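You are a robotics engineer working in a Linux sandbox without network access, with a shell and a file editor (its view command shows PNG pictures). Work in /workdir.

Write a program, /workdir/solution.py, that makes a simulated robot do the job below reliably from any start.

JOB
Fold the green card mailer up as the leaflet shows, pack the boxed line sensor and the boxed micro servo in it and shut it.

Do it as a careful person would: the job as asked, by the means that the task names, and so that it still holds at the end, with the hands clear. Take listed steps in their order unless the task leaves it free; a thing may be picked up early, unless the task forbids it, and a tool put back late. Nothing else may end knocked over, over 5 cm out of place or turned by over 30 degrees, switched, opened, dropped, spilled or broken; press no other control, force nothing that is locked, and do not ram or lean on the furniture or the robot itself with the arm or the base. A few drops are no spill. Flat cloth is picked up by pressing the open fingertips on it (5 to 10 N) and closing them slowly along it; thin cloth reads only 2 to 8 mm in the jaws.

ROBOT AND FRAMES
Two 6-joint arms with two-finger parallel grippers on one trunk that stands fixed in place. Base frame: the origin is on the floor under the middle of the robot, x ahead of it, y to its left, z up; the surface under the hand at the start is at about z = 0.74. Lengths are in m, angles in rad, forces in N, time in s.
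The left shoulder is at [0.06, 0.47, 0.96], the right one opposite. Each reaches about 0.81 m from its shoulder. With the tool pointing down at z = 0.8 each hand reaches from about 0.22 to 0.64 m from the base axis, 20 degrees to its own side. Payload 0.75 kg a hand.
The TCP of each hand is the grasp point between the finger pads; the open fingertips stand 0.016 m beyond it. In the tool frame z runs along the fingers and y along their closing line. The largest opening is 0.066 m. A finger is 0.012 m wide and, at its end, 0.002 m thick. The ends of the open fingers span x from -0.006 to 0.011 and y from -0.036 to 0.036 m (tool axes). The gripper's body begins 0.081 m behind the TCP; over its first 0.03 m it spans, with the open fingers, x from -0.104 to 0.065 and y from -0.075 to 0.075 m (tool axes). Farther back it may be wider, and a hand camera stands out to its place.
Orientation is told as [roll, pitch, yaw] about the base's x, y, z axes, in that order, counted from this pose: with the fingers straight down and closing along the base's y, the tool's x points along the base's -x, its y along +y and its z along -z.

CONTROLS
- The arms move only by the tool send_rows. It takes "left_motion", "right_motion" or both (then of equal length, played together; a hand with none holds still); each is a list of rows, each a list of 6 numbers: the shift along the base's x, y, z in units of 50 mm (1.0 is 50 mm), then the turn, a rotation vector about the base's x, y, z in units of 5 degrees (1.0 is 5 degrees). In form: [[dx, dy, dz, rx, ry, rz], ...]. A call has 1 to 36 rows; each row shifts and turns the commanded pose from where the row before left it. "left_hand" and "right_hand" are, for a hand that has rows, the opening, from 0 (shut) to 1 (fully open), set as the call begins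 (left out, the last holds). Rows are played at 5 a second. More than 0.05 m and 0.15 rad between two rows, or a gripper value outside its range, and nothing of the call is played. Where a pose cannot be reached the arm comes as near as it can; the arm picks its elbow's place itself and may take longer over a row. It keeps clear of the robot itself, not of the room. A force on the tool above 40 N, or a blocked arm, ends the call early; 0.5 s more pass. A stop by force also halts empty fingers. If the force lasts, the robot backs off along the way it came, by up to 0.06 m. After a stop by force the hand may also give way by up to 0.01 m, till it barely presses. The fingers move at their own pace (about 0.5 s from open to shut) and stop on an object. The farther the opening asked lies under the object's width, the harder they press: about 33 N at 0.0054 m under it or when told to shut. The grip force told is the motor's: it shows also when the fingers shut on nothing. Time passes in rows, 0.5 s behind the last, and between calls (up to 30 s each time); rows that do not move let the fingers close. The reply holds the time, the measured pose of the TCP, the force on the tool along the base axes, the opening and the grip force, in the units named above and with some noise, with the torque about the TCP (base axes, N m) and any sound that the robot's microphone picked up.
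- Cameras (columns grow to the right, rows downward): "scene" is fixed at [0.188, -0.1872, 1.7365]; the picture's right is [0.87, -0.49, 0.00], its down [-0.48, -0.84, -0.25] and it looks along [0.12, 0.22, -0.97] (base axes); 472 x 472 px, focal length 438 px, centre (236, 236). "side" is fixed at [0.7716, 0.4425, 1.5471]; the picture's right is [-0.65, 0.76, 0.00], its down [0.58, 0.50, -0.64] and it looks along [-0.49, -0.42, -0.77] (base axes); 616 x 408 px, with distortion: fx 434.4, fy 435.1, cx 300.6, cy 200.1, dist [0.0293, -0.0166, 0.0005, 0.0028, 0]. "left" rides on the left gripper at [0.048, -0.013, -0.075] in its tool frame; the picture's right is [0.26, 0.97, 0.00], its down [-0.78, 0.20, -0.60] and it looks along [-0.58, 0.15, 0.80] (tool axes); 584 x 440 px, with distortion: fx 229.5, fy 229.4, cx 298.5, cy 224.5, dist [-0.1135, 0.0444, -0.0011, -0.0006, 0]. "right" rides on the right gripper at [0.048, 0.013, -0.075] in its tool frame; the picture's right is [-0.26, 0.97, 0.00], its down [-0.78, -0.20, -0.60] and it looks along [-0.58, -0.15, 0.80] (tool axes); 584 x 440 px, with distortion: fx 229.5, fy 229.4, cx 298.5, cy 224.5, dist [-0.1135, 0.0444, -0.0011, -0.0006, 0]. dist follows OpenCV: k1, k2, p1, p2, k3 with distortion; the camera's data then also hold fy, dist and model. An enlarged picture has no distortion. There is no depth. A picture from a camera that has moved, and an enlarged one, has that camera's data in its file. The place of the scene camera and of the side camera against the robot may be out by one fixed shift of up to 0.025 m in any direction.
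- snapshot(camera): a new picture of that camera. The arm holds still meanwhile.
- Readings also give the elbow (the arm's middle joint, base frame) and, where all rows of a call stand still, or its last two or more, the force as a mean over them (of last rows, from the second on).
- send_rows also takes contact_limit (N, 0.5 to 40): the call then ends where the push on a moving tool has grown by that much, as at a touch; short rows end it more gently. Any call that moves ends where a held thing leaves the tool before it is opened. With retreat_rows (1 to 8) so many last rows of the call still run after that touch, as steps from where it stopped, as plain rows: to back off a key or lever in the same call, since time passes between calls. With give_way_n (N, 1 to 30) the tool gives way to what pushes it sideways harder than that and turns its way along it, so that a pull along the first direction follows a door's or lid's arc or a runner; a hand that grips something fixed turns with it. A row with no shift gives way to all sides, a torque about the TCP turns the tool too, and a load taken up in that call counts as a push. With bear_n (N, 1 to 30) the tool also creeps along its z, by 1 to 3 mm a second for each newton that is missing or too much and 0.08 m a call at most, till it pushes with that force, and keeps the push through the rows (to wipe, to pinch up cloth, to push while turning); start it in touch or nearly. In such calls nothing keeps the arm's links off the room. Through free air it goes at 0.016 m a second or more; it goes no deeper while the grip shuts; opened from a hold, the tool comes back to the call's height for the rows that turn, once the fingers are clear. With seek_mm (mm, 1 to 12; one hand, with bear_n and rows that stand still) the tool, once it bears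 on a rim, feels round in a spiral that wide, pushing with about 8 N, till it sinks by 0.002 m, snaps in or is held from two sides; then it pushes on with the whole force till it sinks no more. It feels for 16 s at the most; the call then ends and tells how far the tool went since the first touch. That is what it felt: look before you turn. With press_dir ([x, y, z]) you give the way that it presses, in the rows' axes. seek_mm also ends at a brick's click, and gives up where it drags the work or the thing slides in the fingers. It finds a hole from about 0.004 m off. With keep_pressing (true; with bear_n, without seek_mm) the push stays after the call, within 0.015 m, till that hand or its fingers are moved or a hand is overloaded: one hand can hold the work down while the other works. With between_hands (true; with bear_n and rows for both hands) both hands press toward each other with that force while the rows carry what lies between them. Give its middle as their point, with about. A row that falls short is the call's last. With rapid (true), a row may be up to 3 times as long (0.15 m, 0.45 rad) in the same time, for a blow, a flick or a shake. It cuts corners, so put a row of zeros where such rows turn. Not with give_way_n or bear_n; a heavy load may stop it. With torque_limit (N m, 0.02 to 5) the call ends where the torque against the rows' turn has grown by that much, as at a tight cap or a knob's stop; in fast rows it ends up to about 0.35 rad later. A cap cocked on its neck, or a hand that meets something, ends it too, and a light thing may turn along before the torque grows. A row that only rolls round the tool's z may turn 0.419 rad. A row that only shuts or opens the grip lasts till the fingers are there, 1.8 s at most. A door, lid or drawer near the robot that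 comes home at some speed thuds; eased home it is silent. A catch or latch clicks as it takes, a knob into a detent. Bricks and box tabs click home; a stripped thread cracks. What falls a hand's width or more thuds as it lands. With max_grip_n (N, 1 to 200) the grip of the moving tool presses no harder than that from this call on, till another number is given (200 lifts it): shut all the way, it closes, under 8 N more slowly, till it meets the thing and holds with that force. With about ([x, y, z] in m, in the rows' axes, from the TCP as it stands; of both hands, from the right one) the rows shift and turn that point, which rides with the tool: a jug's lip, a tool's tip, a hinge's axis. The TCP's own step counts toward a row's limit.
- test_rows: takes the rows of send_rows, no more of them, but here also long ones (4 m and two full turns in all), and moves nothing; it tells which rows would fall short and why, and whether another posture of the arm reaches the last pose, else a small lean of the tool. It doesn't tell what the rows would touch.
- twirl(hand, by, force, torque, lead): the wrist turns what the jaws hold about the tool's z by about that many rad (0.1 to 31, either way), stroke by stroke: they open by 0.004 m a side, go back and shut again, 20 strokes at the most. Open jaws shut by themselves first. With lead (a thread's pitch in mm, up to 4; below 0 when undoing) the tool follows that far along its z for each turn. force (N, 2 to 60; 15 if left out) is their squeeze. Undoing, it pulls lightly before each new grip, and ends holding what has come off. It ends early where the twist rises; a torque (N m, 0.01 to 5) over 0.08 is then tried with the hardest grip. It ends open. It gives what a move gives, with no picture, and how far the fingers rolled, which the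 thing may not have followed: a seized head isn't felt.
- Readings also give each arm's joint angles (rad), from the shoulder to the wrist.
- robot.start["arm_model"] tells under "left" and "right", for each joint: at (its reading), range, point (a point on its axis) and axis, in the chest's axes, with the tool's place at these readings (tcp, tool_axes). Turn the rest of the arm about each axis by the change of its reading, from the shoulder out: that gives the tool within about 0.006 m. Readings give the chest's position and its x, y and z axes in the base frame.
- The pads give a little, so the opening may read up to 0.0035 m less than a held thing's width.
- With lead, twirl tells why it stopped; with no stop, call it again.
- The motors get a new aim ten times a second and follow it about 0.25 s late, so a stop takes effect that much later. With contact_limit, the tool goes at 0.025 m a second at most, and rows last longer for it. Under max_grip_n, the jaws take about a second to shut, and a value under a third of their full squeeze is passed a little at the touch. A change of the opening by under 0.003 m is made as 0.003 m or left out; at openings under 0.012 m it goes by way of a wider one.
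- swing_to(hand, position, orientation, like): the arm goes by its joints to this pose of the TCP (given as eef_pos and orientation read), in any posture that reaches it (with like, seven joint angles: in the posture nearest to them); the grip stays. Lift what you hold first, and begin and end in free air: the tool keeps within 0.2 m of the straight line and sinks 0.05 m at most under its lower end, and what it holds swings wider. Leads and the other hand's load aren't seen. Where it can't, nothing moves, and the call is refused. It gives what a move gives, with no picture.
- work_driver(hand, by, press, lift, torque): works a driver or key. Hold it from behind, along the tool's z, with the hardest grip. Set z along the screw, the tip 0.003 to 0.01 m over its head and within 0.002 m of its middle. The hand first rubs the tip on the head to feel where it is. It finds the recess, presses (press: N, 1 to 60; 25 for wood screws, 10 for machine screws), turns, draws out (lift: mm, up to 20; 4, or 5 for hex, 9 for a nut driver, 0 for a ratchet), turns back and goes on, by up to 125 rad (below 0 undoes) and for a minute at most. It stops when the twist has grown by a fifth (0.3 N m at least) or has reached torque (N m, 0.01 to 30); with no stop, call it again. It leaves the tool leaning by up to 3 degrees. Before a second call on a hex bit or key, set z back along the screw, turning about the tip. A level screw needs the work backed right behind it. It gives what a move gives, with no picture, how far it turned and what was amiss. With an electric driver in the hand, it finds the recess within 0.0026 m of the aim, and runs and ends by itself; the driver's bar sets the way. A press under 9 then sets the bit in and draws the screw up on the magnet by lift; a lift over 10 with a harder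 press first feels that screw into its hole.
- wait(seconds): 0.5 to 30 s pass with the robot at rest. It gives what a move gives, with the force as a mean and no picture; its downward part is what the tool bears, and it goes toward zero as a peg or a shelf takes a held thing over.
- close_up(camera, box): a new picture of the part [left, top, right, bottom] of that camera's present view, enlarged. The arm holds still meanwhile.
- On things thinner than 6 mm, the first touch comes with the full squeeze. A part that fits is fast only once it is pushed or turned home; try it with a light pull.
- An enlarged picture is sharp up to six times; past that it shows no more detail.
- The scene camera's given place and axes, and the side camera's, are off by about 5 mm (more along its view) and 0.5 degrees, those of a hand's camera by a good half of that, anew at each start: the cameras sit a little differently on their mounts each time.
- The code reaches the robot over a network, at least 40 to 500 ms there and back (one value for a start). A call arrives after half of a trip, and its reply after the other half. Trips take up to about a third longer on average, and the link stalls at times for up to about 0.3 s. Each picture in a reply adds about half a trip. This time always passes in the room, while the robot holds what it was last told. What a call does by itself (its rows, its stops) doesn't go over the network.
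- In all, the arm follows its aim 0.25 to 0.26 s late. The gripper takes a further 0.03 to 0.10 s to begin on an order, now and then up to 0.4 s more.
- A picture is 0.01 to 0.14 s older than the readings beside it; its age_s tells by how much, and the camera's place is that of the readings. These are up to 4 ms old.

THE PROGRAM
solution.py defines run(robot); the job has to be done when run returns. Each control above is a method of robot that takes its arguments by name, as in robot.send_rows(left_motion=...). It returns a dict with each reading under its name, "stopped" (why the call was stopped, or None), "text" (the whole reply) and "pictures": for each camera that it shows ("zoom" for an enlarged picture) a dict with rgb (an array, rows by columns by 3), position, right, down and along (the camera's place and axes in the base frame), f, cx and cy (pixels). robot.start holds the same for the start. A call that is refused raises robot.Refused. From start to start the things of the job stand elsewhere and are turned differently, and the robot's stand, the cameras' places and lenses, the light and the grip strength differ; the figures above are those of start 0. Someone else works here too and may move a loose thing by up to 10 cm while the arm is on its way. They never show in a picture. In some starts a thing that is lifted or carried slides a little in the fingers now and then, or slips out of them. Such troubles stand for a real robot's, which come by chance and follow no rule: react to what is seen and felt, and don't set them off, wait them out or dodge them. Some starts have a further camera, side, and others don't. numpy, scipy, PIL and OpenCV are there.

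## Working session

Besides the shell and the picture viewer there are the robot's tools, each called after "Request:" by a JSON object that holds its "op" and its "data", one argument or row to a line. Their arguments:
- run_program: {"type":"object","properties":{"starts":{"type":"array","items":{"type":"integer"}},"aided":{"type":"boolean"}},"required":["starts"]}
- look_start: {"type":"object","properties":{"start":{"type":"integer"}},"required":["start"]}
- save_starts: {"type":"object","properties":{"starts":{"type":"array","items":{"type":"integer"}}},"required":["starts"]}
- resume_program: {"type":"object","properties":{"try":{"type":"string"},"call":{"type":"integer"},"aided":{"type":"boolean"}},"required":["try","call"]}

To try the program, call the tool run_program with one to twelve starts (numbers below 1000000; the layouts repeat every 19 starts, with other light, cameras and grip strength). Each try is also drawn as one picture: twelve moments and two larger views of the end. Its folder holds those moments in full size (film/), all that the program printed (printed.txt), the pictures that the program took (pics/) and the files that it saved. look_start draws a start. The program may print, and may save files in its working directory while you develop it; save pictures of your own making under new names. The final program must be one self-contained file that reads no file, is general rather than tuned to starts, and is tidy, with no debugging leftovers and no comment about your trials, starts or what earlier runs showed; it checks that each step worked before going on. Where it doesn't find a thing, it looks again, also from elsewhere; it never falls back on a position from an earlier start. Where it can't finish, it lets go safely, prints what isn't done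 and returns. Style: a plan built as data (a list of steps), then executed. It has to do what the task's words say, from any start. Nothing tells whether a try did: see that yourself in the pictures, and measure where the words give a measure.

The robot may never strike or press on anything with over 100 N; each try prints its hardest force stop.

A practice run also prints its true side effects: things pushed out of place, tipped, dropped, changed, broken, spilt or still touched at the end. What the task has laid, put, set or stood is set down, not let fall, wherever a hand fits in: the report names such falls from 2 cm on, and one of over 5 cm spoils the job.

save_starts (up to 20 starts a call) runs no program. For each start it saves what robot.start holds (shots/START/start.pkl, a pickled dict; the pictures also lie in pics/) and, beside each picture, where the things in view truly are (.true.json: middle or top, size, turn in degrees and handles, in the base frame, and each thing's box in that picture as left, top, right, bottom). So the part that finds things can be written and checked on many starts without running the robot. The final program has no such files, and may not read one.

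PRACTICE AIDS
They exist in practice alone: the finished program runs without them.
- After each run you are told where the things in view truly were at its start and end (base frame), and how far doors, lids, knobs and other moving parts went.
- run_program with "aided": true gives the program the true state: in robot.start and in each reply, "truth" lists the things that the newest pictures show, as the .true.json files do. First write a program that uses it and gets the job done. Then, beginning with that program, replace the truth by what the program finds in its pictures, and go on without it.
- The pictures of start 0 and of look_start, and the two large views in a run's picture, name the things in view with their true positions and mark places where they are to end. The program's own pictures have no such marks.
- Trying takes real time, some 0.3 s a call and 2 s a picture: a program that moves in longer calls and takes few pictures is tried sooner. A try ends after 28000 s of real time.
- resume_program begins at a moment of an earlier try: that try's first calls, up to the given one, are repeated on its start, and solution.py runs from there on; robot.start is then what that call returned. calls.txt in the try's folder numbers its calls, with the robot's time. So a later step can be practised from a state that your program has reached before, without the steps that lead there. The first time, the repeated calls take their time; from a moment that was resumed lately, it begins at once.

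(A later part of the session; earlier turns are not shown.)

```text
truly, at the end (base frame, m): green card mailer middle [0.396, 0.008, 0.741], turned -90.0 degrees; boxed line sensor middle [0.395, -0.025, 0.751], turned 1.0 degrees; green card mailer inside top [0.4, 0.008, 0.743], turned -90.0 degrees; boxed micro servo middle [0.395, 0.048, 0.751], turned 179.0 degrees; green card mailer left wall top middle [0.396, 0.098, 0.801], turned to 84.8 degrees (shut 90.0, open 0.0); green card mailer right wall top middle [0.396, -0.083, 0.801], turned to 89.9 degrees (shut 90.0, open 0.0); green card mailer left front ear middle [0.364, 0.098, 0.771], turned to 89.4 degrees (shut 90.0, open 0.0); green card mailer left outer wall middle [0.396, 0.101, 0.771], turned to 89.5 degrees (shut 90.0, open 0.0); green card mailer right front ear middle [0.364, -0.082, 0.771], turned to 89.7 degrees (shut 90.0, open 0.0); green card mailer right outer wall middle [0.396, -0.086, 0.771], turned to 89.5 degrees (shut 90.0, open 0.0); green card mailer left inner wall middle [0.396, 0.094, 0.772], turned to 94.5 degrees (shut 90.0, open 0.0); green card mailer left lid wing middle [0.397, 0.089, 0.777], turned to 92.3 degrees (shut 90.0, open 0.0); green card mailer right inner wall middle [0.396, -0.079, 0.772], turned to 89.4 degrees (shut 90.0, open 0.0); green card mailer right lid wing middle [0.397, -0.073, 0.777], turned to 93.0 degrees (shut 90.0, open 0.0); green card mailer left back ear middle [0.426, 0.098, 0.769], turned to 89.5 degrees (shut 90.0, open 0.0); green card mailer right back ear middle [0.426, -0.083, 0.769], turned to 89.5 degrees (shut 90.0, open 0.0)
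truly, parts that move: green card mailer left wall top turns from 90 (shut) to 0 (open) degrees: 0 at the start, -0.1 to 99.5 on the way, 84.8 at the end; green card mailer left inner wall turns from 90 (shut) to 0 (open) degrees: 0 at the start, -0.1 to 108.5 on the way, 94.5 at the end; green card mailer left outer wall turns from 90 (shut) to 0 (open) degrees: -0 at the start, -0 to 90.4 on the way, 89.5 at the end; green card mailer left front ear turns from 90 (shut) to 0 (open) degrees: -0 at the start, -46 to 152.4 on the way, 89.4 at the end; green card mailer left back ear turns from 90 (shut) to 0 (open) degrees: 0 at the start, -61.9 to 152.6 on the way, 89.5 at the end; green card mailer right outer wall turns from 90 (shut) to 0 (open) degrees: -0 at the start, -1.6 to 90.5 on the way, 89.5 at the end; green card mailer right wall top turns from 90 (shut) to 0 (open) degrees: 0 at the start, -1 to 99.2 on the way, 89.9 at the end; green card mailer right front ear turns from 90 (shut) to 0 (open) degrees: -0 at the start, -46 to 152.1 on the way, 89.7 at the end
Setback while trying to raise a wing: sabotage
The mailer is folded, packed and shut.
t 949.3 {'square the mailer up': 2}

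start 77: the program ran to its end; ended at 866 s after 432 calls; force stops 0; side effects: post servo was dropped, not set down; boxed micro servo was let fall 8 cm into its place; picture: runs/062_start77/film.png
truly, at the start (base frame, m): green card mailer middle [0.312, -0.067, 0.741], turned -59.0 degrees; boxed line sensor middle [0.358, -0.329, 0.748], turned -87.0 degrees; green card mailer inside top [0.316, -0.065, 0.743], turned -59.0 degrees; boxed micro servo middle [0.404, 0.285, 0.748], turned -67.0 degrees; green card mailer right inner wall middle [0.408, -0.228, 0.741], turned to 0.0 degrees (shut 90.0, open 0.0); green card mailer right wall top middle [0.392, -0.201, 0.741], turned to 0.0 degrees (shut 90.0, open 0.0); green card mailer right outer wall middle [0.375, -0.172, 0.741], turned to -0.0 degrees (shut 90.0, open 0.0); green card mailer right back ear middle [0.441, -0.123, 0.741], turned to 0.0 degrees (shut 90.0, open 0.0); green card mailer right front ear middle [0.299, -0.206, 0.741], turned to -0.0 degrees (shut 90.0, open 0.0); green card mailer left back ear middle [0.325, 0.073, 0.741], turned to 0.0 degrees (shut 90.0, open 0.0); green card mailer left lid wing middle [0.402, 0.107, 0.741], turned to 0.0 degrees (shut 90.0, open 0.0); green card mailer right lid wing middle [0.508, -0.071, 0.741], turned to 0.0 degrees (shut 90.0, open 0.0); green card mailer left wall top middle [0.233, 0.067, 0.741], turned to 0.0 degrees (shut 90.0, open 0.0); green card mailer left outer wall middle [0.249, 0.039, 0.741], turned to -0.0 degrees (shut 90.0, open 0.0); green card mailer left inner wall middle [0.216, 0.095, 0.741], turned to 0.0 degrees (shut 90.0, open 0.0); green card mailer back wall middle [0.384, -0.024, 0.741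], turned to -0.0 degrees (shut 90.0, open 0.0)
truly, at the end (base frame, m): green card mailer middle [0.381, 0.0, 0.741], turned -89.0 degrees; boxed line sensor middle [0.386, -0.032, 0.751], turned 0.0 degrees; green card mailer inside top [0.385, 0.0, 0.743], turned -89.0 degrees; boxed micro servo middle [0.369, 0.041, 0.751], turned -177.0 degrees; green card mailer left wall top middle [0.379, 0.09, 0.801], turned to 81.6 degrees (shut 90.0, open 0.0); green card mailer right wall top middle [0.382, -0.09, 0.801], turned to 84.2 degrees (shut 90.0, open 0.0); green card mailer left front ear middle [0.348, 0.09, 0.771], turned to 89.5 degrees (shut 90.0, open 0.0); green card mailer left outer wall middle [0.379, 0.094, 0.771], turned to 89.6 degrees (shut 90.0, open 0.0); green card mailer right front ear middle [0.35, -0.09, 0.771], turned to 89.6 degrees (shut 90.0, open 0.0); green card mailer right outer wall middle [0.382, -0.093, 0.771], turned to 89.6 degrees (shut 90.0, open 0.0); green card mailer left inner wall middle [0.379, 0.087, 0.773], turned to 97.6 degrees (shut 90.0, open 0.0); green card mailer left lid wing middle [0.38, 0.082, 0.777], turned to 91.1 degrees (shut 90.0, open 0.0); green card mailer right inner wall middle [0.382, -0.086, 0.772], turned to 95.0 degrees (shut 90.0, open 0.0); green card mailer left back ear middle [0.409, 0.091, 0.769], turned to 89.5 degrees (shut 90.0, open 0.0); green card mailer right lid wing middle [0.382, -0.08, 0.777], turned to 94.5 degrees (shut 90.0, open 0.0); green card mailer right back ear middle [0.412, -0.089, 0.769], turned to 89.5 degrees (shut 90.0, open 0.0)
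truly, parts that move: green card mailer right inner wall turns from 90 (shut) to 0 (open) degrees: 0 at the start, 0 to 108.7 on the way, 95 at the end; green card mailer right wall top turns from 90 (shut) to 0 (open) degrees: 0 at the start, -0.9 to 99.2 on the way, 84.2 at the end; green card mailer right outer wall turns from 90 (shut) to 0 (open) degrees: -0 at the start, -0.2 to 90.5 on the way, 89.6 at the end; green card mailer right back ear turns from 90 (shut) to 0 (open) degrees: 0 at the start, -66.6 to 154.3 on the way, 89.5 at the end; green card mailer right front ear turns from 90 (shut) to 0 (open) degrees: -0 at the start, -60.6 to 152.8 on the way, 89.6 at the end; green card mailer left back ear turns from 90 (shut) to 0 (open) degrees: 0 at the start, -64.4 to 152.7 on the way, 89.5 at the end; green card mailer left lid wing turns from 90 (shut) to 0 (open) degrees: 0 at the start, -22.5 to 156.7 on the way, 91.1 at the end; green card mailer right lid wing turns from 90 (shut) to 0 (open) degrees: 0 at the start, 0 to 161.9 on the way, 94.5 at the end
Setback while trying to set the boxed micro servo aside: the boxed micro servo is not between the fingers
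Setback while trying to pack the boxed micro servo: sabotage
The mailer is folded, packed and shut.
t 865.4 {'set the boxed micro servo aside': 2, 'square the mailer up': 3}

start 78: the program ran to its end; ended at 1086 s after 445 calls; force stops 0; side effects: none; picture: runs/062_start78/film.png
truly, at the start (base frame, m): green card mailer middle [0.302, 0.018, 0.741], turned -121.0 degrees; boxed line sensor middle [0.352, -0.291, 0.748], turned -59.0 degrees; green card mailer inside top [0.306, 0.016, 0.743], turned -121.0 degrees; boxed micro servo middle [0.338, 0.313, 0.748], turned -102.0 degrees; green card mailer right lid wing middle [0.392, -0.156, 0.741], turned to 0.0 degrees (shut 90.0, open 0.0); green card mailer left wall top middle [0.382, 0.152, 0.741], turned to 0.0 degrees (shut 90.0, open 0.0); green card mailer left inner wall middle [0.398, 0.18, 0.741], turned to 0.0 degrees (shut 90.0, open 0.0); green card mailer left outer wall middle [0.365, 0.124, 0.741], turned to -0.0 degrees (shut 90.0, open 0.0); green card mailer right back ear middle [0.315, -0.122, 0.741], turned to 0.0 degrees (shut 90.0, open 0.0); green card mailer left back ear middle [0.431, 0.074, 0.741], turned to 0.0 degrees (shut 90.0, open 0.0); green card mailer left front ear middle [0.29, 0.158, 0.741], turned to -0.0 degrees (shut 90.0, open 0.0); green card mailer lid middle [0.445, -0.066, 0.741], turned to -0.0 degrees (shut 90.0, open 0.0); green card mailer back wall middle [0.374, -0.025, 0.741], turned to -0.0 degrees (shut 90.0, open 0.0); green card mailer tuck flap middle [0.512, -0.106, 0.741], turned to -0.0 degrees (shut 90.0, open 0.0); green card mailer right outer wall middle [0.24, -0.088, 0.741], turned to -0.0 degrees (shut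 90.0, open 0.0); green card mailer right wall top middle [0.223, -0.116, 0.741], turned to 0.0 degrees (shut 90.0, open 0.0)
truly, at the end (base frame, m): green card mailer middle [0.384, -0.005, 0.741], turned -92.0 degrees; boxed line sensor middle [0.381, -0.039, 0.751], turned -3.0 degrees; green card mailer inside top [0.388, -0.006, 0.743], turned -92.0 degrees; boxed micro servo middle [0.388, 0.033, 0.751], turned 178.0 degrees; green card mailer right wall top middle [0.381, -0.096, 0.801], turned to 81.4 degrees (shut 90.0, open 0.0); green card mailer left wall top middle [0.387, 0.085, 0.801], turned to 81.0 degrees (shut 90.0, open 0.0); green card mailer right outer wall middle [0.381, -0.099, 0.771], turned to 89.6 degrees (shut 90.0, open 0.0); green card mailer right front ear middle [0.349, -0.094, 0.771], turned to 89.5 degrees (shut 90.0, open 0.0); green card mailer left front ear middle [0.355, 0.086, 0.771], turned to 89.5 degrees (shut 90.0, open 0.0); green card mailer right inner wall middle [0.381, -0.092, 0.773], turned to 97.9 degrees (shut 90.0, open 0.0); green card mailer left outer wall middle [0.387, 0.088, 0.771], turned to 89.6 degrees (shut 90.0, open 0.0); green card mailer right lid wing middle [0.382, -0.087, 0.777], turned to 92.1 degrees (shut 90.0, open 0.0); green card mailer right back ear middle [0.41, -0.097, 0.769], turned to 89.5 degrees (shut 90.0, open 0.0); green card mailer left inner wall middle [0.387, 0.081, 0.773], turned to 98.2 degrees (shut 90.0, open 0.0); green card mailer left lid wing middle [0.387, 0.076, 0.777], turned to 91.4 degrees (shut 90.0, open 0.0); green card mailer left back ear middle [0.416, 0.084, 0.769], turned to 89.5 degrees (shut 90.0, open 0.0)
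truly, parts that move: green card mailer right lid wing turns from 90 (shut) to 0 (open) degrees: 0 at the start, 0 to 158.4 on the way, 92.1 at the end; green card mailer left wall top turns from 90 (shut) to 0 (open) degrees: 0 at the start, -0.2 to 99 on the way, 81 at the end; green card mailer left inner wall turns from 90 (shut) to 0 (open) degrees: 0 at the start, 0 to 109.1 on the way, 98.2 at the end; green card mailer left outer wall turns from 90 (shut) to 0 (open) degrees: -0 at the start, -0 to 90.5 on the way, 89.6 at the end; green card mailer right back ear turns from 90 (shut) to 0 (open) degrees: 0 at the start, -61.9 to 153.2 on the way, 89.5 at the end; green card mailer left back ear turns from 90 (shut) to 0 (open) degrees: 0 at the start, -60.2 to 149.5 on the way, 89.5 at the end; green card mailer left front ear turns from 90 (shut) to 0 (open) degrees: -0 at the start, -60.2 to 152.1 on the way, 89.5 at the end; green card mailer lid turns from 90 (shut) to 0 (open) degrees: -0 at the start, -4.6 to 91.2 on the way, 91.2 at the end
Setback while trying to turn the left back ear in: sabotage
Setback while trying to pack the boxed micro servo: sabotage
The mailer is folded, packed and shut.
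t 1083.8 {'square the mailer up': 4, 'pack the boxed micro servo': 2}

start 79: the program ran to its end; ended at 961 s after 444 calls; force stops 0; side effects: post servo was dropped, not set down; boxed micro servo was let fall 8 cm into its place; picture: runs/062_start79/film.png
truly, at the start (base frame, m): green card mailer middle [0.367, 0.048, 0.741], turned -109.0 degrees; boxed line sensor middle [0.418, -0.215, 0.748], turned -63.0 degrees; green card mailer inside top [0.371, 0.046, 0.743], turned -109.0 degrees; boxed micro servo middle [0.398, 0.408, 0.748], turned -97.0 degrees; green card mailer left inner wall middle [0.429, 0.225, 0.741], turned to 0.0 degrees (shut 90.0, open 0.0); green card mailer left front ear middle [0.327, 0.182, 0.741], turned to -0.0 degrees (shut 90.0, open 0.0); green card mailer left wall top middle [0.419, 0.195, 0.741], turned to 0.0 degrees (shut 90.0, open 0.0); green card mailer left outer wall middle [0.408, 0.164, 0.741], turned to -0.0 degrees (shut 90.0, open 0.0); green card mailer right outer wall middle [0.327, -0.068, 0.741], turned to -0.0 degrees (shut 90.0, open 0.0); green card mailer right front ear middle [0.252, -0.033, 0.741], turned to -0.0 degrees (shut 90.0, open 0.0); green card mailer right wall top middle [0.316, -0.099, 0.741], turned to 0.0 degrees (shut 90.0, open 0.0); green card mailer right inner wall middle [0.305, -0.13, 0.741], turned to 0.0 degrees (shut 90.0, open 0.0); green card mailer left back ear middle [0.482, 0.128, 0.741], turned to 0.0 degrees (shut 90.0, open 0.0); green card mailer right back ear middle [0.407, -0.087, 0.741], turned to 0.0 degrees (shut 90.0, open 0.0); green card mailer front wall middle [0.289, 0.075, 0.741], turned to 0.0 degrees (shut 90.0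, open 0.0); green card mailer back wall middle [0.446, 0.02, 0.741], turned to -0.0 degrees (shut 90.0, open 0.0)
truly, at the end (base frame, m): green card mailer middle [0.388, 0.003, 0.742], turned -91.0 degrees; boxed line sensor middle [0.403, -0.374, 0.748], turned -63.0 degrees; green card mailer inside top [0.392, 0.002, 0.743], turned -91.0 degrees; boxed micro servo middle [0.408, 0.106, 0.758], turned 179.0 degrees; green card mailer right lid wing middle [0.426, -0.102, 0.852], turned to -1.2 degrees (shut 90.0, open 0.0); green card mailer left lid wing middle [0.427, 0.105, 0.851], turned to 6.1 degrees (shut 90.0, open 0.0); green card mailer right wall top middle [0.386, -0.088, 0.801], turned to 80.9 degrees (shut 90.0, open 0.0); green card mailer left wall top middle [0.389, 0.093, 0.8], turned to 94.9 degrees (shut 90.0, open 0.0); green card mailer right front ear middle [0.354, -0.087, 0.771], turned to 89.5 degrees (shut 90.0, open 0.0); green card mailer left front ear middle [0.357, 0.093, 0.771], turned to 89.5 degrees (shut 90.0, open 0.0); green card mailer right outer wall middle [0.386, -0.091, 0.771], turned to 89.6 degrees (shut 90.0, open 0.0); green card mailer left outer wall middle [0.389, 0.096, 0.771], turned to 89.6 degrees (shut 90.0, open 0.0); green card mailer right inner wall middle [0.386, -0.084, 0.773], turned to 98.3 degrees (shut 90.0, open 0.0); green card mailer left inner wall middle [0.389, 0.089, 0.771], turned to 85.3 degrees (shut 90.0, open 0.0); green card mailer right back ear middle [0.416, -0.088, 0.769], turned to 89.5 degrees (shut 90.0, open 0.0); green card mailer left back ear middle [0.419, 0.092, 0.769], turned to 89.5 degrees (shut 90.0, open 0.0)
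truly, parts that move: green card mailer left inner wall turns from 90 (shut) to 0 (open) degrees: 0 at the start, -6.8 to 109 on the way, 85.3 at the end; green card mailer left front ear turns from 90 (shut) to 0 (open) degrees: -0 at the start, -52.8 to 151.2 on the way, 89.5 at the end; green card mailer left wall top turns from 90 (shut) to 0 (open) degrees: 0 at the start, -6.2 to 99.2 on the way, 94.9 at the end; green card mailer left outer wall turns from 90 (shut) to 0 (open) degrees: -0 at the start, -0 to 90.5 on the way, 89.6 at the end; green card mailer right outer wall turns from 90 (shut) to 0 (open) degrees: -0 at the start, -3 to 90.5 on the way, 89.6 at the end; green card mailer right front ear turns from 90 (shut) to 0 (open) degrees: -0 at the start, -52.8 to 152.5 on the way, 89.5 at the end; green card mailer right wall top turns from 90 (shut) to 0 (open) degrees: 0 at the start, -1 to 99.2 on the way, 80.9 at the end; green card mailer right inner wall turns from 90 (shut) to 0 (open) degrees: 0 at the start, 0 to 108.4 on the way, 98.3 at the end
Setback while trying to raise the left side wall: sabotage
Setback while trying to pack the boxed micro servo: sabotage
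Stopping: the boxed micro servo is nowhere to be seen.
Not done: pack the boxed micro servo; move the boxed micro servo clear of the flaps; pack the boxed line sensor; move the boxed line sensor clear of the flaps; turn the left wing in; turn the right wing in; crease the tuck flap; shut the lid; press the lid home
t 960.5 {'square the mailer up': 4, 'raise the left side wall': 2, 'pack the boxed micro servo': 4}

start 80: the program ran to its end; ended at 1160 s after 493 calls; force stops 0; side effects: none; picture: runs/062_start80/film.png
truly, at the start (base frame, m): green card mailer middle [0.306, 0.0, 0.741], turned -108.0 degrees; boxed line sensor middle [0.343, -0.345, 0.748], turned -80.0 degrees; green card mailer inside top [0.31, -0.001, 0.743], turned -108.0 degrees; boxed micro servo middle [0.392, 0.308, 0.748], turned -100.0 degrees; green card mailer left outer wall middle [0.345, 0.117, 0.741], turned to -0.0 degrees (shut 90.0, open 0.0); green card mailer left wall top middle [0.355, 0.148, 0.741], turned to 0.0 degrees (shut 90.0, open 0.0); green card mailer left inner wall middle [0.365, 0.179, 0.741], turned to 0.0 degrees (shut 90.0, open 0.0); green card mailer left front ear middle [0.264, 0.134, 0.741], turned to -0.0 degrees (shut 90.0, open 0.0); green card mailer left back ear middle [0.42, 0.082, 0.741], turned to 0.0 degrees (shut 90.0, open 0.0); green card mailer right back ear middle [0.348, -0.134, 0.741], turned to 0.0 degrees (shut 90.0, open 0.0); green card mailer right lid wing middle [0.431, -0.151, 0.741], turned to 0.0 degrees (shut 90.0, open 0.0); green card mailer front wall middle [0.227, 0.026, 0.741], turned to 0.0 degrees (shut 90.0, open 0.0); green card mailer back wall middle [0.385, -0.026, 0.741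], turned to -0.0 degrees (shut 90.0, open 0.0); green card mailer right wall top middle [0.257, -0.148, 0.741], turned to 0.0 degrees (shut 90.0, open 0.0); green card mailer right inner wall middle [0.247, -0.178, 0.741], turned to 0.0 degrees (shut 90.0, open 0.0); green card mailer right outer wall middle [0.267, -0.117, 0.741], turned to -0.0 degrees (shut 90.0, open 0.0)
truly, at the end (base frame, m): green card mailer middle [0.38, 0.002, 0.741], turned -89.0 degrees; boxed line sensor middle [0.386, -0.03, 0.751], turned 1.0 degrees; green card mailer inside top [0.384, 0.002, 0.743], turned -89.0 degrees; boxed micro servo middle [0.384, 0.039, 0.751], turned 178.0 degrees; green card mailer left wall top middle [0.378, 0.092, 0.801], turned to 80.5 degrees (shut 90.0, open 0.0); green card mailer right wall top middle [0.382, -0.089, 0.8], turned to 93.0 degrees (shut 90.0, open 0.0); green card mailer left front ear middle [0.346, 0.091, 0.771], turned to 89.5 degrees (shut 90.0, open 0.0); green card mailer left outer wall middle [0.378, 0.095, 0.771], turned to 89.6 degrees (shut 90.0, open 0.0); green card mailer right front ear middle [0.35, -0.089, 0.771], turned to 89.6 degrees (shut 90.0, open 0.0); green card mailer right outer wall middle [0.382, -0.092, 0.771], turned to 89.5 degrees (shut 90.0, open 0.0); green card mailer left inner wall middle [0.378, 0.088, 0.773], turned to 98.7 degrees (shut 90.0, open 0.0); green card mailer left lid wing middle [0.379, 0.082, 0.777], turned to 93.4 degrees (shut 90.0, open 0.0); green card mailer right inner wall middle [0.382, -0.085, 0.771], turned to 86.3 degrees (shut 90.0, open 0.0); green card mailer right lid wing middle [0.382, -0.079, 0.777], turned to 93.8 degrees (shut 90.0, open 0.0); green card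 mailer left back ear middle [0.408, 0.092, 0.769], turned to 89.5 degrees (shut 90.0, open 0.0); green card mailer right back ear middle [0.412, -0.088, 0.769], turned to 89.5 degrees (shut 90.0, open 0.0)
truly, parts that move: green card mailer left outer wall turns from 90 (shut) to 0 (open) degrees: -0 at the start, -0 to 90.7 on the way, 89.6 at the end; green card mailer left wall top turns from 90 (shut) to 0 (open) degrees: 0 at the start, -0.2 to 99 on the way, 80.5 at the end; green card mailer left inner wall turns from 90 (shut) to 0 (open) degrees: 0 at the start, 0 to 110.8 on the way, 98.7 at the end; green card mailer left front ear turns from 90 (shut) to 0 (open) degrees: -0 at the start, -73.4 to 153.3 on the way, 89.5 at the end; green card mailer left back ear turns from 90 (shut) to 0 (open) degrees: 0 at the start, -61.5 to 153.4 on the way, 89.5 at the end; green card mailer right back ear turns from 90 (shut) to 0 (open) degrees: 0 at the start, -63.5 to 157.9 on the way, 89.5 at the end; green card mailer right lid wing turns from 90 (shut) to 0 (open) degrees: 0 at the start, -0.5 to 161.6 on the way, 93.8 at the end; green card mailer front wall turns from 90 (shut) to 0 (open) degrees: 0 at the start, 0 to 161.2 on the way, 86.2 at the end
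Setback while trying to stand the front wall up: sabotage
Setback while trying to pack the boxed micro servo: the boxed micro servo is not between the fingers
Setback while trying to pack the boxed micro servo: sabotage
The mailer is folded, packed and shut.
t 1157.6 {'square the mailer up': 5, 'stand the front wall up': 2, 'pack the boxed micro servo': 3}

start 81: the program ran to its end; ended at 378 s after 180 calls; force stops 1, the hardest at 40 N; side effects: none; picture: runs/062_start81/film.png
truly, at the start (base frame, m): green card mailer middle [0.344, 0.042, 0.741], turned -119.0 degrees; boxed line sensor middle [0.4, -0.221, 0.748], turned -89.0 degrees; green card mailer inside top [0.348, 0.04, 0.743], turned -119.0 degrees; boxed micro servo middle [0.437, 0.369, 0.748], turned -115.0 degrees; green card mailer left front ear middle [0.329, 0.181, 0.741], turned to -0.0 degrees (shut 90.0, open 0.0); green card mailer left wall top middle [0.421, 0.178, 0.741], turned to 0.0 degrees (shut 90.0, open 0.0); green card mailer left inner wall middle [0.437, 0.206, 0.741], turned to 0.0 degrees (shut 90.0, open 0.0); green card mailer left outer wall middle [0.405, 0.149, 0.741], turned to -0.0 degrees (shut 90.0, open 0.0); green card mailer right wall top middle [0.268, -0.094, 0.741], turned to 0.0 degrees (shut 90.0, open 0.0); green card mailer right outer wall middle [0.284, -0.065, 0.741], turned to -0.0 degrees (shut 90.0, open 0.0); green card mailer front wall middle [0.272, 0.083, 0.741], turned to 0.0 degrees (shut 90.0, open 0.0); green card mailer right inner wall middle [0.252, -0.122, 0.741], turned to 0.0 degrees (shut 90.0, open 0.0); green card mailer right back ear middle [0.36, -0.097, 0.741], turned to 0.0 degrees (shut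 90.0, open 0.0); green card mailer right front ear middle [0.217, -0.017, 0.741], turned to -0.0 degrees (shut 90.0, open 0.0); green card mailer left back ear middle [0.472, 0.1, 0.741], turned to 0.0 degrees (shut 90.0, open 0.0); green card mailer back wall middle [0.417, 0.001, 0.741], turned to -0.0 degrees (shut 90.0, open 0.0)
truly, at the end (base frame, m): green card mailer middle [0.353, 0.008, 0.742], turned -86.0 degrees; boxed line sensor middle [0.399, -0.376, 0.748], turned -89.0 degrees; green card mailer inside top [0.357, 0.009, 0.743], turned -86.0 degrees; boxed micro servo middle [0.437, 0.369, 0.748], turned -115.0 degrees; green card mailer left inner wall middle [0.339, 0.196, 0.742], turned to 0.1 degrees (shut 90.0, open 0.0); green card mailer right inner wall middle [0.367, -0.179, 0.742], turned to 0.1 degrees (shut 90.0, open 0.0); green card mailer left wall top middle [0.341, 0.164, 0.742], turned to -0.1 degrees (shut 90.0, open 0.0); green card mailer right wall top middle [0.364, -0.147, 0.742], turned to -0.1 degrees (shut 90.0, open 0.0); green card mailer left outer wall middle [0.344, 0.131, 0.742], turned to 0.0 degrees (shut 90.0, open 0.0); green card mailer left front ear middle [0.263, 0.116, 0.747], turned to 0.3 degrees (shut 90.0, open 0.0); green card mailer right outer wall middle [0.362, -0.114, 0.742], turned to 0.0 degrees (shut 90.0, open 0.0); green card mailer left back ear middle [0.426, 0.128, 0.745], turned to 0.1 degrees (shut 90.0, open 0.0); green card mailer right front ear middle [0.28, -0.111, 0.748], turned to 1.0 degrees (shut 90.0, open 0.0); green card mailer right back ear middle [0.443, -0.099, 0.745], turned to 0.1 degrees (shut 90.0, open 0.0); green card mailer left lid wing middle [0.509, 0.118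, 0.767], turned to 43.2 degrees (shut 90.0, open 0.0); green card mailer right lid wing middle [0.525, -0.083, 0.753], turned to 0.3 degrees (shut 90.0, open 0.0)
truly, parts that move: green card mailer left front ear turns from 90 (shut) to 0 (open) degrees: -0 at the start, -0 to 0.3 on the way, 0.3 at the end; green card mailer left wall top turns from 90 (shut) to 0 (open) degrees: 0 at the start, -0.2 to 0 on the way, -0.1 at the end; green card mailer left inner wall turns from 90 (shut) to 0 (open) degrees: 0 at the start, 0 to 0.2 on the way, 0.1 at the end; green card mailer left outer wall turns from 90 (shut) to 0 (open) degrees: -0 at the start, -0 to 2.5 on the way, 0 at the end; green card mailer right wall top turns from 90 (shut) to 0 (open) degrees: 0 at the start, -0.2 to 0.1 on the way, -0.1 at the end; green card mailer right outer wall turns from 90 (shut) to 0 (open) degrees: -0 at the start, -0 to 2.6 on the way, 0 at the end; green card mailer front wall turns from 90 (shut) to 0 (open) degrees: 0 at the start, 0 to 54.3 on the way, 10.2 at the end; green card mailer right inner wall turns from 90 (shut) to 0 (open) degrees: 0 at the start, 0 to 0.3 on the way, 0.1 at the end
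Setback while trying to crease the front and back walls: sabotage
Setback while trying to crease the front and back walls: the wing is not between the fingers
Setback while trying to crease the front and back walls: the wing is not between the fingers
Stopping: could not crease the front and back walls.
Not done: crease the front and back walls; stand the back wall up; stand the front wall up; turn the left back ear in; turn the left front ear in; turn the right back ear in; turn the right front ear in; straighten the front wall; raise the left side wall; raise the right side wall; roll the left side wall over; click the left wall's tabs home; roll the right side wall over; click the right wall's tabs home; pack the boxed micro servo; move the boxed micro servo clear of the flaps; pack the boxed line sensor; move the boxed line sensor clear of the flaps; turn the left wing in; turn the right wing in; crease the tuck flap; shut the lid; press the lid home
t 377.4 {'square the mailer up': 4, 'raise a wing': 2, 'crease the front and back walls': 3}

start 82: the program ran to its end; ended at 284 s after 165 calls; force stops 0; side effects: none; picture: runs/062_start82/film.png
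truly, at the start (base frame, m): green card mailer middle [0.309, 0.076, 0.741], turned -75.0 degrees; boxed line sensor middle [0.372, -0.299, 0.748], turned -118.0 degrees; green card mailer inside top [0.313, 0.077, 0.743], turned -75.0 degrees; boxed micro servo middle [0.341, 0.377, 0.748], turned -56.0 degrees; green card mailer right inner wall middle [0.356, -0.106, 0.741], turned to 0.0 degrees (shut 90.0, open 0.0); green card mailer right wall top middle [0.348, -0.075, 0.741], turned to 0.0 degrees (shut 90.0, open 0.0); green card mailer right outer wall middle [0.34, -0.043, 0.741], turned to -0.0 degrees (shut 90.0, open 0.0); green card mailer right front ear middle [0.258, -0.054, 0.741], turned to -0.0 degrees (shut 90.0, open 0.0); green card mailer right back ear middle [0.417, -0.013, 0.741], turned to 0.0 degrees (shut 90.0, open 0.0); green card mailer left outer wall middle [0.278, 0.195, 0.741], turned to -0.0 degrees (shut 90.0, open 0.0); green card mailer left back ear middle [0.36, 0.207, 0.741], turned to 0.0 degrees (shut 90.0, open 0.0); green card mailer front wall middle [0.229, 0.055, 0.741], turned to 0.0 degrees (shut 90.0, open 0.0); green card mailer right lid wing middle [0.496, 0.018, 0.741], turned to 0.0 degrees (shut 90.0, open 0.0); green card mailer left wall top middle [0.27, 0.227, 0.741], turned to 0.0 degrees (shut 90.0, open 0.0); green card mailer back wall middle [0.39, 0.097, 0.741], turned to -0.0 degrees (shut 90.0, open 0.0); green card mailer left inner wall middle [0.262, 0.258, 0.741], turned to 0.0 degrees (shut 90.0, open 0.0)
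truly, at the end (base frame, m): green card mailer middle [0.347, 0.009, 0.749], turned -86.0 degrees; boxed line sensor middle [0.373, -0.373, 0.748], turned -118.0 degrees; green card mailer inside top [0.351, 0.009, 0.75], turned -86.0 degrees; boxed micro servo middle [0.341, 0.377, 0.748], turned -56.0 degrees; green card mailer left inner wall middle [0.332, 0.196, 0.749], turned to 0.1 degrees (shut 90.0, open 0.0); green card mailer right inner wall middle [0.362, -0.179, 0.749], turned to 0.1 degrees (shut 90.0, open 0.0); green card mailer left wall top middle [0.335, 0.164, 0.749], turned to -0.1 degrees (shut 90.0, open 0.0); green card mailer right wall top middle [0.359, -0.146, 0.749], turned to -0.1 degrees (shut 90.0, open 0.0); green card mailer left outer wall middle [0.337, 0.132, 0.749], turned to 0.0 degrees (shut 90.0, open 0.0); green card mailer left front ear middle [0.258, 0.116, 0.766], turned to 0.3 degrees (shut 90.0, open 0.0); green card mailer right front ear middle [0.276, -0.111, 0.766], turned to 0.5 degrees (shut 90.0, open 0.0); green card mailer right outer wall middle [0.356, -0.114, 0.749], turned to 0.0 degrees (shut 90.0, open 0.0); green card mailer left back ear middle [0.419, 0.129, 0.742], turned to 0.1 degrees (shut 90.0, open 0.0); green card mailer right back ear middle [0.437, -0.098, 0.742], turned to 0.1 degrees (shut 90.0, open 0.0); green card mailer left lid wing middle [0.504, 0.118, 0.758], turned to 48.2 degrees (shut 90.0, open 0.0); green card mailer right lid wing middle [0.52, -0.081, 0.742], turned to 0.2 degrees (shut 90.0, open 0.0)
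truly, parts that move: green card mailer right inner wall turns from 90 (shut) to 0 (open) degrees: 0 at the start, 0 to 0.2 on the way, 0.1 at the end; green card mailer right wall top turns from 90 (shut) to 0 (open) degrees: 0 at the start, -0.2 to 0 on the way, -0.1 at the end; green card mailer right outer wall turns from 90 (shut) to 0 (open) degrees: -0 at the start, -0 to 3.1 on the way, 0 at the end; green card mailer right front ear turns from 90 (shut) to 0 (open) degrees: -0 at the start, -0.4 to 0.5 on the way, 0.5 at the end; green card mailer right back ear turns from 90 (shut) to 0 (open) degrees: 0 at the start, 0 to 0.1 on the way, 0.1 at the end; green card mailer left outer wall turns from 90 (shut) to 0 (open) degrees: -0 at the start, -0 to 3.1 on the way, 0 at the end; green card mailer left back ear turns from 90 (shut) to 0 (open) degrees: 0 at the start, -0.1 to 0.1 on the way, 0.1 at the end; green card mailer front wall turns from 90 (shut) to 0 (open) degrees: 0 at the start, 0 to 52.7 on the way, 10.3 at the end
Setback while trying to crease the front and back walls: sabotage
Setback while trying to crease the front and back walls: the wing is not between the fingers
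Setback while trying to crease the front and back walls: the wing is not between the fingers
Stopping: could not crease the front and back walls.
Not done: crease the front and back walls; stand the back wall up; stand the front wall up; turn the left back ear in; turn the left front ear in; turn the right back ear in; turn the right front ear in; straighten the front wall; raise the left side wall; raise the right side wall; roll the left side wall over; click the left wall's tabs home; roll the right side wall over; click the right wall's tabs home; pack the boxed micro servo; pack the boxed line sensor; turn the left wing in; turn the right wing in; crease the tuck flap; shut the lid; press the lid home
t 283.6 {'square the mailer up': 3, 'raise a wing': 2, 'crease the front and back walls': 3}

start 83: the program ran to its end; ended at 416 s after 293 calls; force stops 0; side effects: none; picture: runs/062_start83/film.png
truly, at the start (base frame, m): green card mailer middle [0.355, 0.01, 0.741], turned -90.0 degrees; boxed line sensor middle [0.456, -0.285, 0.748], turned -122.0 degrees; green card mailer inside top [0.359, 0.01, 0.743], turned -90.0 degrees; boxed micro servo middle [0.414, 0.328, 0.748], turned -103.0 degrees; green card mailer right wall top middle [0.355, -0.145, 0.741], turned to 0.0 degrees (shut 90.0, open 0.0); green card mailer right outer wall middle [0.355, -0.113, 0.741], turned to -0.0 degrees (shut 90.0, open 0.0); green card mailer right inner wall middle [0.355, -0.178, 0.741], turned to 0.0 degrees (shut 90.0, open 0.0); green card mailer right front ear middle [0.273, -0.103, 0.741], turned to -0.0 degrees (shut 90.0, open 0.0); green card mailer right back ear middle [0.438, -0.103, 0.741], turned to 0.0 degrees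 (shut 90.0, open 0.0); green card mailer front wall middle [0.272, 0.01, 0.741], turned to 0.0 degrees (shut 90.0, open 0.0); green card mailer back wall middle [0.439, 0.01, 0.741], turned to -0.0 degrees (shut 90.0, open 0.0); green card mailer right lid wing middle [0.521, -0.093, 0.741], turned to 0.0 degrees (shut 90.0, open 0.0); green card mailer left front ear middle [0.273, 0.124, 0.741], turned to -0.0 degrees (shut 90.0, open 0.0); green card mailer left outer wall middle [0.355, 0.133, 0.741], turned to -0.0 degrees (shut 90.0, open 0.0); green card mailer left wall top middle [0.355, 0.166, 0.741], turned to 0.0 degrees (shut 90.0, open 0.0); green card mailer left inner wall middle [0.355, 0.199, 0.741], turned to 0.0 degrees (shut 90.0, open 0.0)
truly, at the end (base frame, m): green card mailer middle [0.329, 0.009, 0.741], turned -71.0 degrees; boxed line sensor middle [0.401, -0.378, 0.748], turned -123.0 degrees; green card mailer inside top [0.333, 0.01, 0.743], turned -71.0 degrees; boxed micro servo middle [0.414, 0.328, 0.748], turned -103.0 degrees; green card mailer left lid wing middle [0.368, 0.132, 0.851], turned to 5.2 degrees (shut 90.0, open 0.0); green card mailer left back ear middle [0.35, 0.136, 0.769], turned to -3.1 degrees (shut 90.0, open 0.0); green card mailer left inner wall middle [0.268, 0.187, 0.742], turned to 0.0 degrees (shut 90.0, open 0.0); green card mailer right inner wall middle [0.39, -0.169, 0.742], turned to 0.1 degrees (shut 90.0, open 0.0); green card mailer left wall top middle [0.278, 0.156, 0.742], turned to -0.1 degrees (shut 90.0, open 0.0); green card mailer right front ear middle [0.291, -0.124, 0.754], turned to 0.9 degrees (shut 90.0, open 0.0); green card mailer right wall top middle [0.38, -0.138, 0.742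], turned to -0.2 degrees (shut 90.0, open 0.0); green card mailer tuck flap middle [0.419, 0.04, 0.927], turned to 0.2 degrees (shut 90.0, open 0.0); green card mailer right lid wing middle [0.437, -0.063, 0.851], turned to 0.3 degrees (shut 90.0, open 0.0); green card mailer left outer wall middle [0.289, 0.125, 0.742], turned to 0.0 degrees (shut 90.0, open 0.0); green card mailer right outer wall middle [0.369, -0.107, 0.742], turned to 0.1 degrees (shut 90.0, open 0.0); green card mailer lid middle [0.403, 0.035, 0.85], turned to 0.8 degrees (shut 90.0, open 0.0)
truly, parts that move: green card mailer right wall top turns from 90 (shut) to 0 (open) degrees: 0 at the start, -0.7 to 0 on the way, -0.2 at the end; green card mailer right outer wall turns from 90 (shut) to 0 (open) degrees: -0 at the start, -0.1 to 2.6 on the way, 0.1 at the end; green card mailer right inner wall turns from 90 (shut) to 0 (open) degrees: 0 at the start, 0 to 0.7 on the way, 0.1 at the end; green card mailer right front ear turns from 90 (shut) to 0 (open) degrees: -0 at the start, -0 to 0.9 on the way, 0.9 at the end; green card mailer right back ear turns from 90 (shut) to 0 (open) degrees: 0 at the start, -10 to 0.1 on the way, -3.1 at the end; green card mailer front wall turns from 90 (shut) to 0 (open) degrees: 0 at the start, 0 to 54.8 on the way, 25.7 at the end; green card mailer back wall turns from 90 (shut) to 0 (open) degrees: -0 at the start, -0.1 to 142.6 on the way, 136 at the end; green card mailer right lid wing turns from 90 (shut) to 0 (open) degrees: 0 at the start, 0 to 0.3 on the way, 0.3 at the end
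Setback while trying to stand the back wall up: sabotage
Setback while trying to stand the front wall up: a pose was out of reach
Setback while trying to stand the front wall up: a pose was out of reach
Setback while trying to stand the front wall up: a pose was out of reach
Setback while trying to stand the front wall up: a pose was out of reach
Setback while trying to stand the front wall up: a pose was out of reach
Setback while trying to stand the front wall up: a pose was out of reach
Setback while trying to stand the front wall up: a pose was out of reach
Setback while trying to stand the front wall up: a pose was out of reach
Setback while trying to stand the front wall up: a pose was out of reach
Setback while trying to stand the front wall up: a pose was out of reach
Setback while trying to stand the front wall up: a pose was out of reach
Setback while trying to stand the front wall up: a pose was out of reach
Setback while trying to stand the front wall up: a pose was out of reach
Setback while trying to stand the front wall up: a pose was out of reach
Setback while trying to stand the front wall up: a pose was out of reach
Setback while trying to stand the front wall up: a pose was out of reach
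Setback while trying to stand the front wall up: a pose was out of reach
Setback while trying to stand the front wall up: a pose was out of reach
Setback while trying to stand the front wall up: a pose was out of reach
Stopping: the mailer does not stay where it is put.
Not done: stand the front wall up; turn the left back ear in; turn the left front ear in; turn the right back ear in; turn the right front ear in; straighten the front wall; raise the left side wall; raise the right side wall; roll the left side wall over; click the left wall's tabs home; roll the right side wall over; click the right wall's tabs home; pack the boxed micro servo; move the boxed micro servo clear of the flaps; pack the boxed line sensor; move the boxed line sensor clear of the flaps; turn the left wing in; turn the right wing in; crease the tuck flap; shut the lid; press the lid home
t 416.3 {'square the mailer up': 21}

start 84: the program ran to its end; ended at 1056 s after 458 calls; force stops 0; side effects: none; picture: runs/062_start84/film.png
truly, at the start (base frame, m): green card mailer middle [0.338, 0.054, 0.741], turned -65.0 degrees; boxed line sensor middle [0.378, -0.289, 0.748], turned -98.0 degrees; green card mailer inside top [0.341, 0.056, 0.743], turned -65.0 degrees; boxed micro servo middle [0.392, 0.313, 0.748], turned -119.0 degrees; green card mailer right front ear middle [0.312, -0.084, 0.741], turned to -0.0 degrees (shut 90.0, open 0.0); green card mailer front wall middle [0.263, 0.018, 0.741], turned to 0.0 degrees (shut 90.0, open 0.0); green card mailer right outer wall middle [0.39, -0.057, 0.741], turned to -0.0 degrees (shut 90.0, open 0.0); green card mailer right wall top middle [0.404, -0.087, 0.741], turned to 0.0 degrees (shut 90.0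, open 0.0); green card mailer right inner wall middle [0.418, -0.116, 0.741], turned to 0.0 degrees (shut 90.0, open 0.0); green card mailer left outer wall middle [0.285, 0.165, 0.741], turned to -0.0 degrees (shut 90.0, open 0.0); green card mailer left wall top middle [0.271, 0.195, 0.741], turned to 0.0 degrees (shut 90.0, open 0.0); green card mailer left back ear middle [0.363, 0.192, 0.741], turned to 0.0 degrees (shut 90.0, open 0.0); green card mailer left inner wall middle [0.257, 0.224, 0.741], turned to 0.0 degrees (shut 90.0, open 0.0); green card mailer left front ear middle [0.215, 0.121, 0.741], turned to -0.0 degrees (shut 90.0, open 0.0); green card mailer right back ear middle [0.461, -0.014, 0.741], turned to 0.0 degrees (shut 90.0, open 0.0); green card mailer back wall middle [0.413, 0.09, 0.741], turned to -0.0 degrees (shut 90.0, open 0.0)
truly, at the end (base frame, m): green card mailer middle [0.39, 0.001, 0.741], turned -91.0 degrees; boxed line sensor middle [0.38, -0.377, 0.748], turned -99.0 degrees; green card mailer inside top [0.394, 0.001, 0.743], turned -91.0 degrees; boxed micro servo middle [0.394, 0.38, 0.748], turned -119.0 degrees; green card mailer right inner wall middle [0.388, -0.151, 0.814], turned to 1.6 degrees (shut 90.0, open 0.0); green card mailer right wall top middle [0.388, -0.137, 0.785], turned to 19.8 degrees (shut 90.0, open 0.0); green card mailer left wall top middle [0.392, 0.13, 0.792], turned to 39.8 degrees (shut 90.0, open 0.0); green card mailer right lid wing middle [0.45, -0.104, 0.853], turned to 1.2 degrees (shut 90.0, open 0.0); green card mailer left lid wing middle [0.438, 0.096, 0.854], turned to 48.0 degrees (shut 90.0, open 0.0); green card mailer left inner wall middle [0.392, 0.101, 0.803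], turned to 72.9 degrees (shut 90.0, open 0.0); green card mailer left outer wall middle [0.392, 0.112, 0.765], turned to 52.8 degrees (shut 90.0, open 0.0); green card mailer right outer wall middle [0.389, -0.114, 0.762], turned to 42.9 degrees (shut 90.0, open 0.0); green card mailer left front ear middle [0.36, 0.092, 0.771], turned to 88.5 degrees (shut 90.0, open 0.0); green card mailer right front ear middle [0.357, -0.09, 0.771], turned to 86.8 degrees (shut 90.0, open 0.0); green card mailer right back ear middle [0.421, -0.09, 0.771], turned to 89.7 degrees (shut 90.0, open 0.0); green card mailer left back ear middle [0.424, 0.091, 0.771], turned to 87.6 degrees (shut 90.0, open 0.0)
truly, parts that move: green card mailer right front ear turns from 90 (shut) to 0 (open) degrees: -0 at the start, -52.2 to 155.1 on the way, 86.8 at the end; green card mailer front wall turns from 90 (shut) to 0 (open) degrees: 0 at the start, 0 to 154.9 on the way, 87.3 at the end; green card mailer right outer wall turns from 90 (shut) to 0 (open) degrees: -0 at the start, -0.3 to 92 on the way, 42.9 at the end; green card mailer right wall top turns from 90 (shut) to 0 (open) degrees: 0 at the start, -1.1 to 46.4 on the way, 19.8 at the end; green card mailer right inner wall turns from 90 (shut) to 0 (open) degrees: 0 at the start, 0 to 13 on the way, 1.6 at the end; green card mailer left outer wall turns from 90 (shut) to 0 (open) degrees: -0 at the start, -0 to 92.9 on the way, 52.8 at the end; green card mailer left wall top turns from 90 (shut) to 0 (open) degrees: 0 at the start, -0.2 to 69.3 on the way, 39.8 at the end; green card mailer left back ear turns from 90 (shut) to 0 (open) degrees: 0 at the start, -59.3 to 155.5 on the way, 87.6 at the end
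Setback while trying to crease the front and back walls: sabotage
Stopping: could not roll the left side wall over.
Not done: roll the left side wall over; click the left wall's tabs home; roll the right side wall over; click the right wall's tabs home; pack the boxed micro servo; pack the boxed line sensor; turn the left wing in; turn the right wing in; crease the tuck flap; shut the lid; press the lid home
t 1055.4 {'square the mailer up': 2, 'roll the left side wall over': 5}

start 85: the program ran to its end; ended at 425 s after 253 calls; force stops 0; side effects: none; picture: runs/062_start85/film.png
truly, at the start (base frame, m): green card mailer middle [0.362, -0.003, 0.741], turned -83.0 degrees; boxed line sensor middle [0.401, -0.296, 0.748], turned -80.0 degrees; green card mailer inside top [0.366, -0.003, 0.743], turned -83.0 degrees; boxed micro servo middle [0.392, 0.356, 0.748], turned -55.0 degrees; green card mailer right wall top middle [0.381, -0.158, 0.741], turned to 0.0 degrees (shut 90.0, open 0.0); green card mailer right outer wall middle [0.377, -0.125, 0.741], turned to -0.0 degrees (shut 90.0, open 0.0); green card mailer right inner wall middle [0.385, -0.19, 0.741], turned to 0.0 degrees (shut 90.0, open 0.0); green card mailer right back ear middle [0.458, -0.106, 0.741], turned to 0.0 degrees (shut 90.0, open 0.0); green card mailer right front ear middle [0.295, -0.126, 0.741], turned to -0.0 degrees (shut 90.0, open 0.0); green card mailer right lid wing middle [0.54, -0.085, 0.741], turned to 0.0 degrees (shut 90.0, open 0.0); green card mailer back wall middle [0.445, 0.007, 0.741], turned to -0.0 degrees (shut 90.0, open 0.0); green card mailer left wall top middle [0.342, 0.151, 0.741], turned to 0.0 degrees (shut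 90.0, open 0.0); green card mailer left inner wall middle [0.338, 0.183, 0.741], turned to 0.0 degrees (shut 90.0, open 0.0); green card mailer left outer wall middle [0.347, 0.119, 0.741], turned to -0.0 degrees (shut 90.0, open 0.0); green card mailer front wall middle [0.279, -0.014, 0.741], turned to 0.0 degrees (shut 90.0, open 0.0); green card mailer left front ear middle [0.266, 0.099, 0.741], turned to -0.0 degrees (shut 90.0, open 0.0)
truly, at the end (base frame, m): green card mailer middle [0.274, 0.006, 0.741], turned -63.0 degrees; boxed line sensor middle [0.402, -0.377, 0.748], turned -80.0 degrees; green card mailer inside top [0.278, 0.008, 0.743], turned -63.0 degrees; boxed micro servo middle [0.392, 0.356, 0.748], turned -55.0 degrees; green card mailer left lid wing middle [0.316, 0.144, 0.844], turned to 6.2 degrees (shut 90.0, open 0.0); green card mailer tuck flap middle [0.394, 0.067, 0.913], turned to 0.2 degrees (shut 90.0, open 0.0); green card mailer left back ear middle [0.282, 0.138, 0.767], turned to 0.1 degrees (shut 90.0, open 0.0); green card mailer right inner wall middle [0.359, -0.161, 0.742], turned to 0.1 degrees (shut 90.0, open 0.0); green card mailer right wall top middle [0.345, -0.132, 0.742], turned to -0.1 degrees (shut 90.0, open 0.0); green card mailer right front ear middle [0.255, -0.131, 0.754], turned to 0.9 degrees (shut 90.0, open 0.0); green card mailer lid middle [0.365, 0.052, 0.842], turned to 1.2 degrees (shut 90.0, open 0.0); green card mailer left inner wall middle [0.189, 0.174, 0.742], turned to 0.0 degrees (shut 90.0, open 0.0); green card mailer right outer wall middle [0.33, -0.103, 0.742], turned to 0.0 degrees (shut 90.0, open 0.0); green card mailer right lid wing middle [0.412, -0.04, 0.843], turned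 to 0.2 degrees (shut 90.0, open 0.0); green card mailer left wall top middle [0.203, 0.145, 0.742], turned to -0.1 degrees (shut 90.0, open 0.0); green card mailer right back ear middle [0.385, -0.065, 0.767], turned to 0.1 degrees (shut 90.0, open 0.0)
truly, parts that move: green card mailer right wall top turns from 90 (shut) to 0 (open) degrees: 0 at the start, -0.7 to 0 on the way, -0.1 at the end; green card mailer right outer wall turns from 90 (shut) to 0 (open) degrees: -0 at the start, -0.1 to 2.6 on the way, 0 at the end; green card mailer right inner wall turns from 90 (shut) to 0 (open) degrees: 0 at the start, 0 to 0.8 on the way, 0.1 at the end; green card mailer right back ear turns from 90 (shut) to 0 (open) degrees: 0 at the start, 0 to 0.1 on the way, 0.1 at the end; green card mailer right front ear turns from 90 (shut) to 0 (open) degrees: -0 at the start, -0 to 1 on the way, 0.9 at the end; green card mailer right lid wing turns from 90 (shut) to 0 (open) degrees: 0 at the start, 0 to 0.2 on the way, 0.2 at the end; green card mailer back wall turns from 90 (shut) to 0 (open) degrees: -0 at the start, -0.1 to 124.9 on the way, 64.2 at the end; green card mailer left wall top turns from 90 (shut) to 0 (open) degrees: 0 at the start, -0.1 to 0 on the way, -0.1 at the end
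Setback while trying to stand the back wall up: sabotage
Setback while trying to stand the back wall up: a pose was out of reach
Setback while trying to stand the back wall up: a pose was out of reach
Setback while trying to stand the back wall up: a pose was out of reach
Setback while trying to stand the back wall up: a pose was out of reach
Setback while trying to stand the back wall up: a pose was out of reach
Setback while trying to stand the back wall up: a pose was out of reach
Setback while trying to stand the back wall up: a pose was out of reach
Setback while trying to stand the back wall up: a pose was out of reach
Setback while trying to stand the back wall up: a pose was out of reach
Setback while trying to stand the back wall up: a pose was out of reach
Setback while trying to stand the back wall up: a pose was out of reach
Setback while trying to stand the back wall up: a pose was out of reach
Setback while trying to stand the back wall up: a pose was out of reach
Setback while trying to stand the back wall up: a pose was out of reach
Setback while trying to stand the back wall up: a pose was out of reach
Setback while trying to stand the back wall up: a pose was out of reach
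Setback while trying to stand the back wall up: a pose was out of reach
Setback while trying to stand the back wall up: a pose was out of reach
Setback while trying to stand the back wall up: a pose was out of reach
Stopping: the mailer does not stay where it is put.
Not done: stand the back wall up; stand the front wall up; turn the left back ear in; turn the left front ear in; turn the right back ear in; turn the right front ear in; straighten the front wall; raise the left side wall; raise the right side wall; roll the left side wall over; click the left wall's tabs home; roll the right side wall over; click the right wall's tabs home; pack the boxed micro servo; move the boxed micro servo clear of the flaps; pack the boxed line sensor; move the boxed line sensor clear of the flaps; turn the left wing in; turn the right wing in; crease the tuck flap; shut the lid; press the lid home
t 425.0 {'square the mailer up': 21}
```

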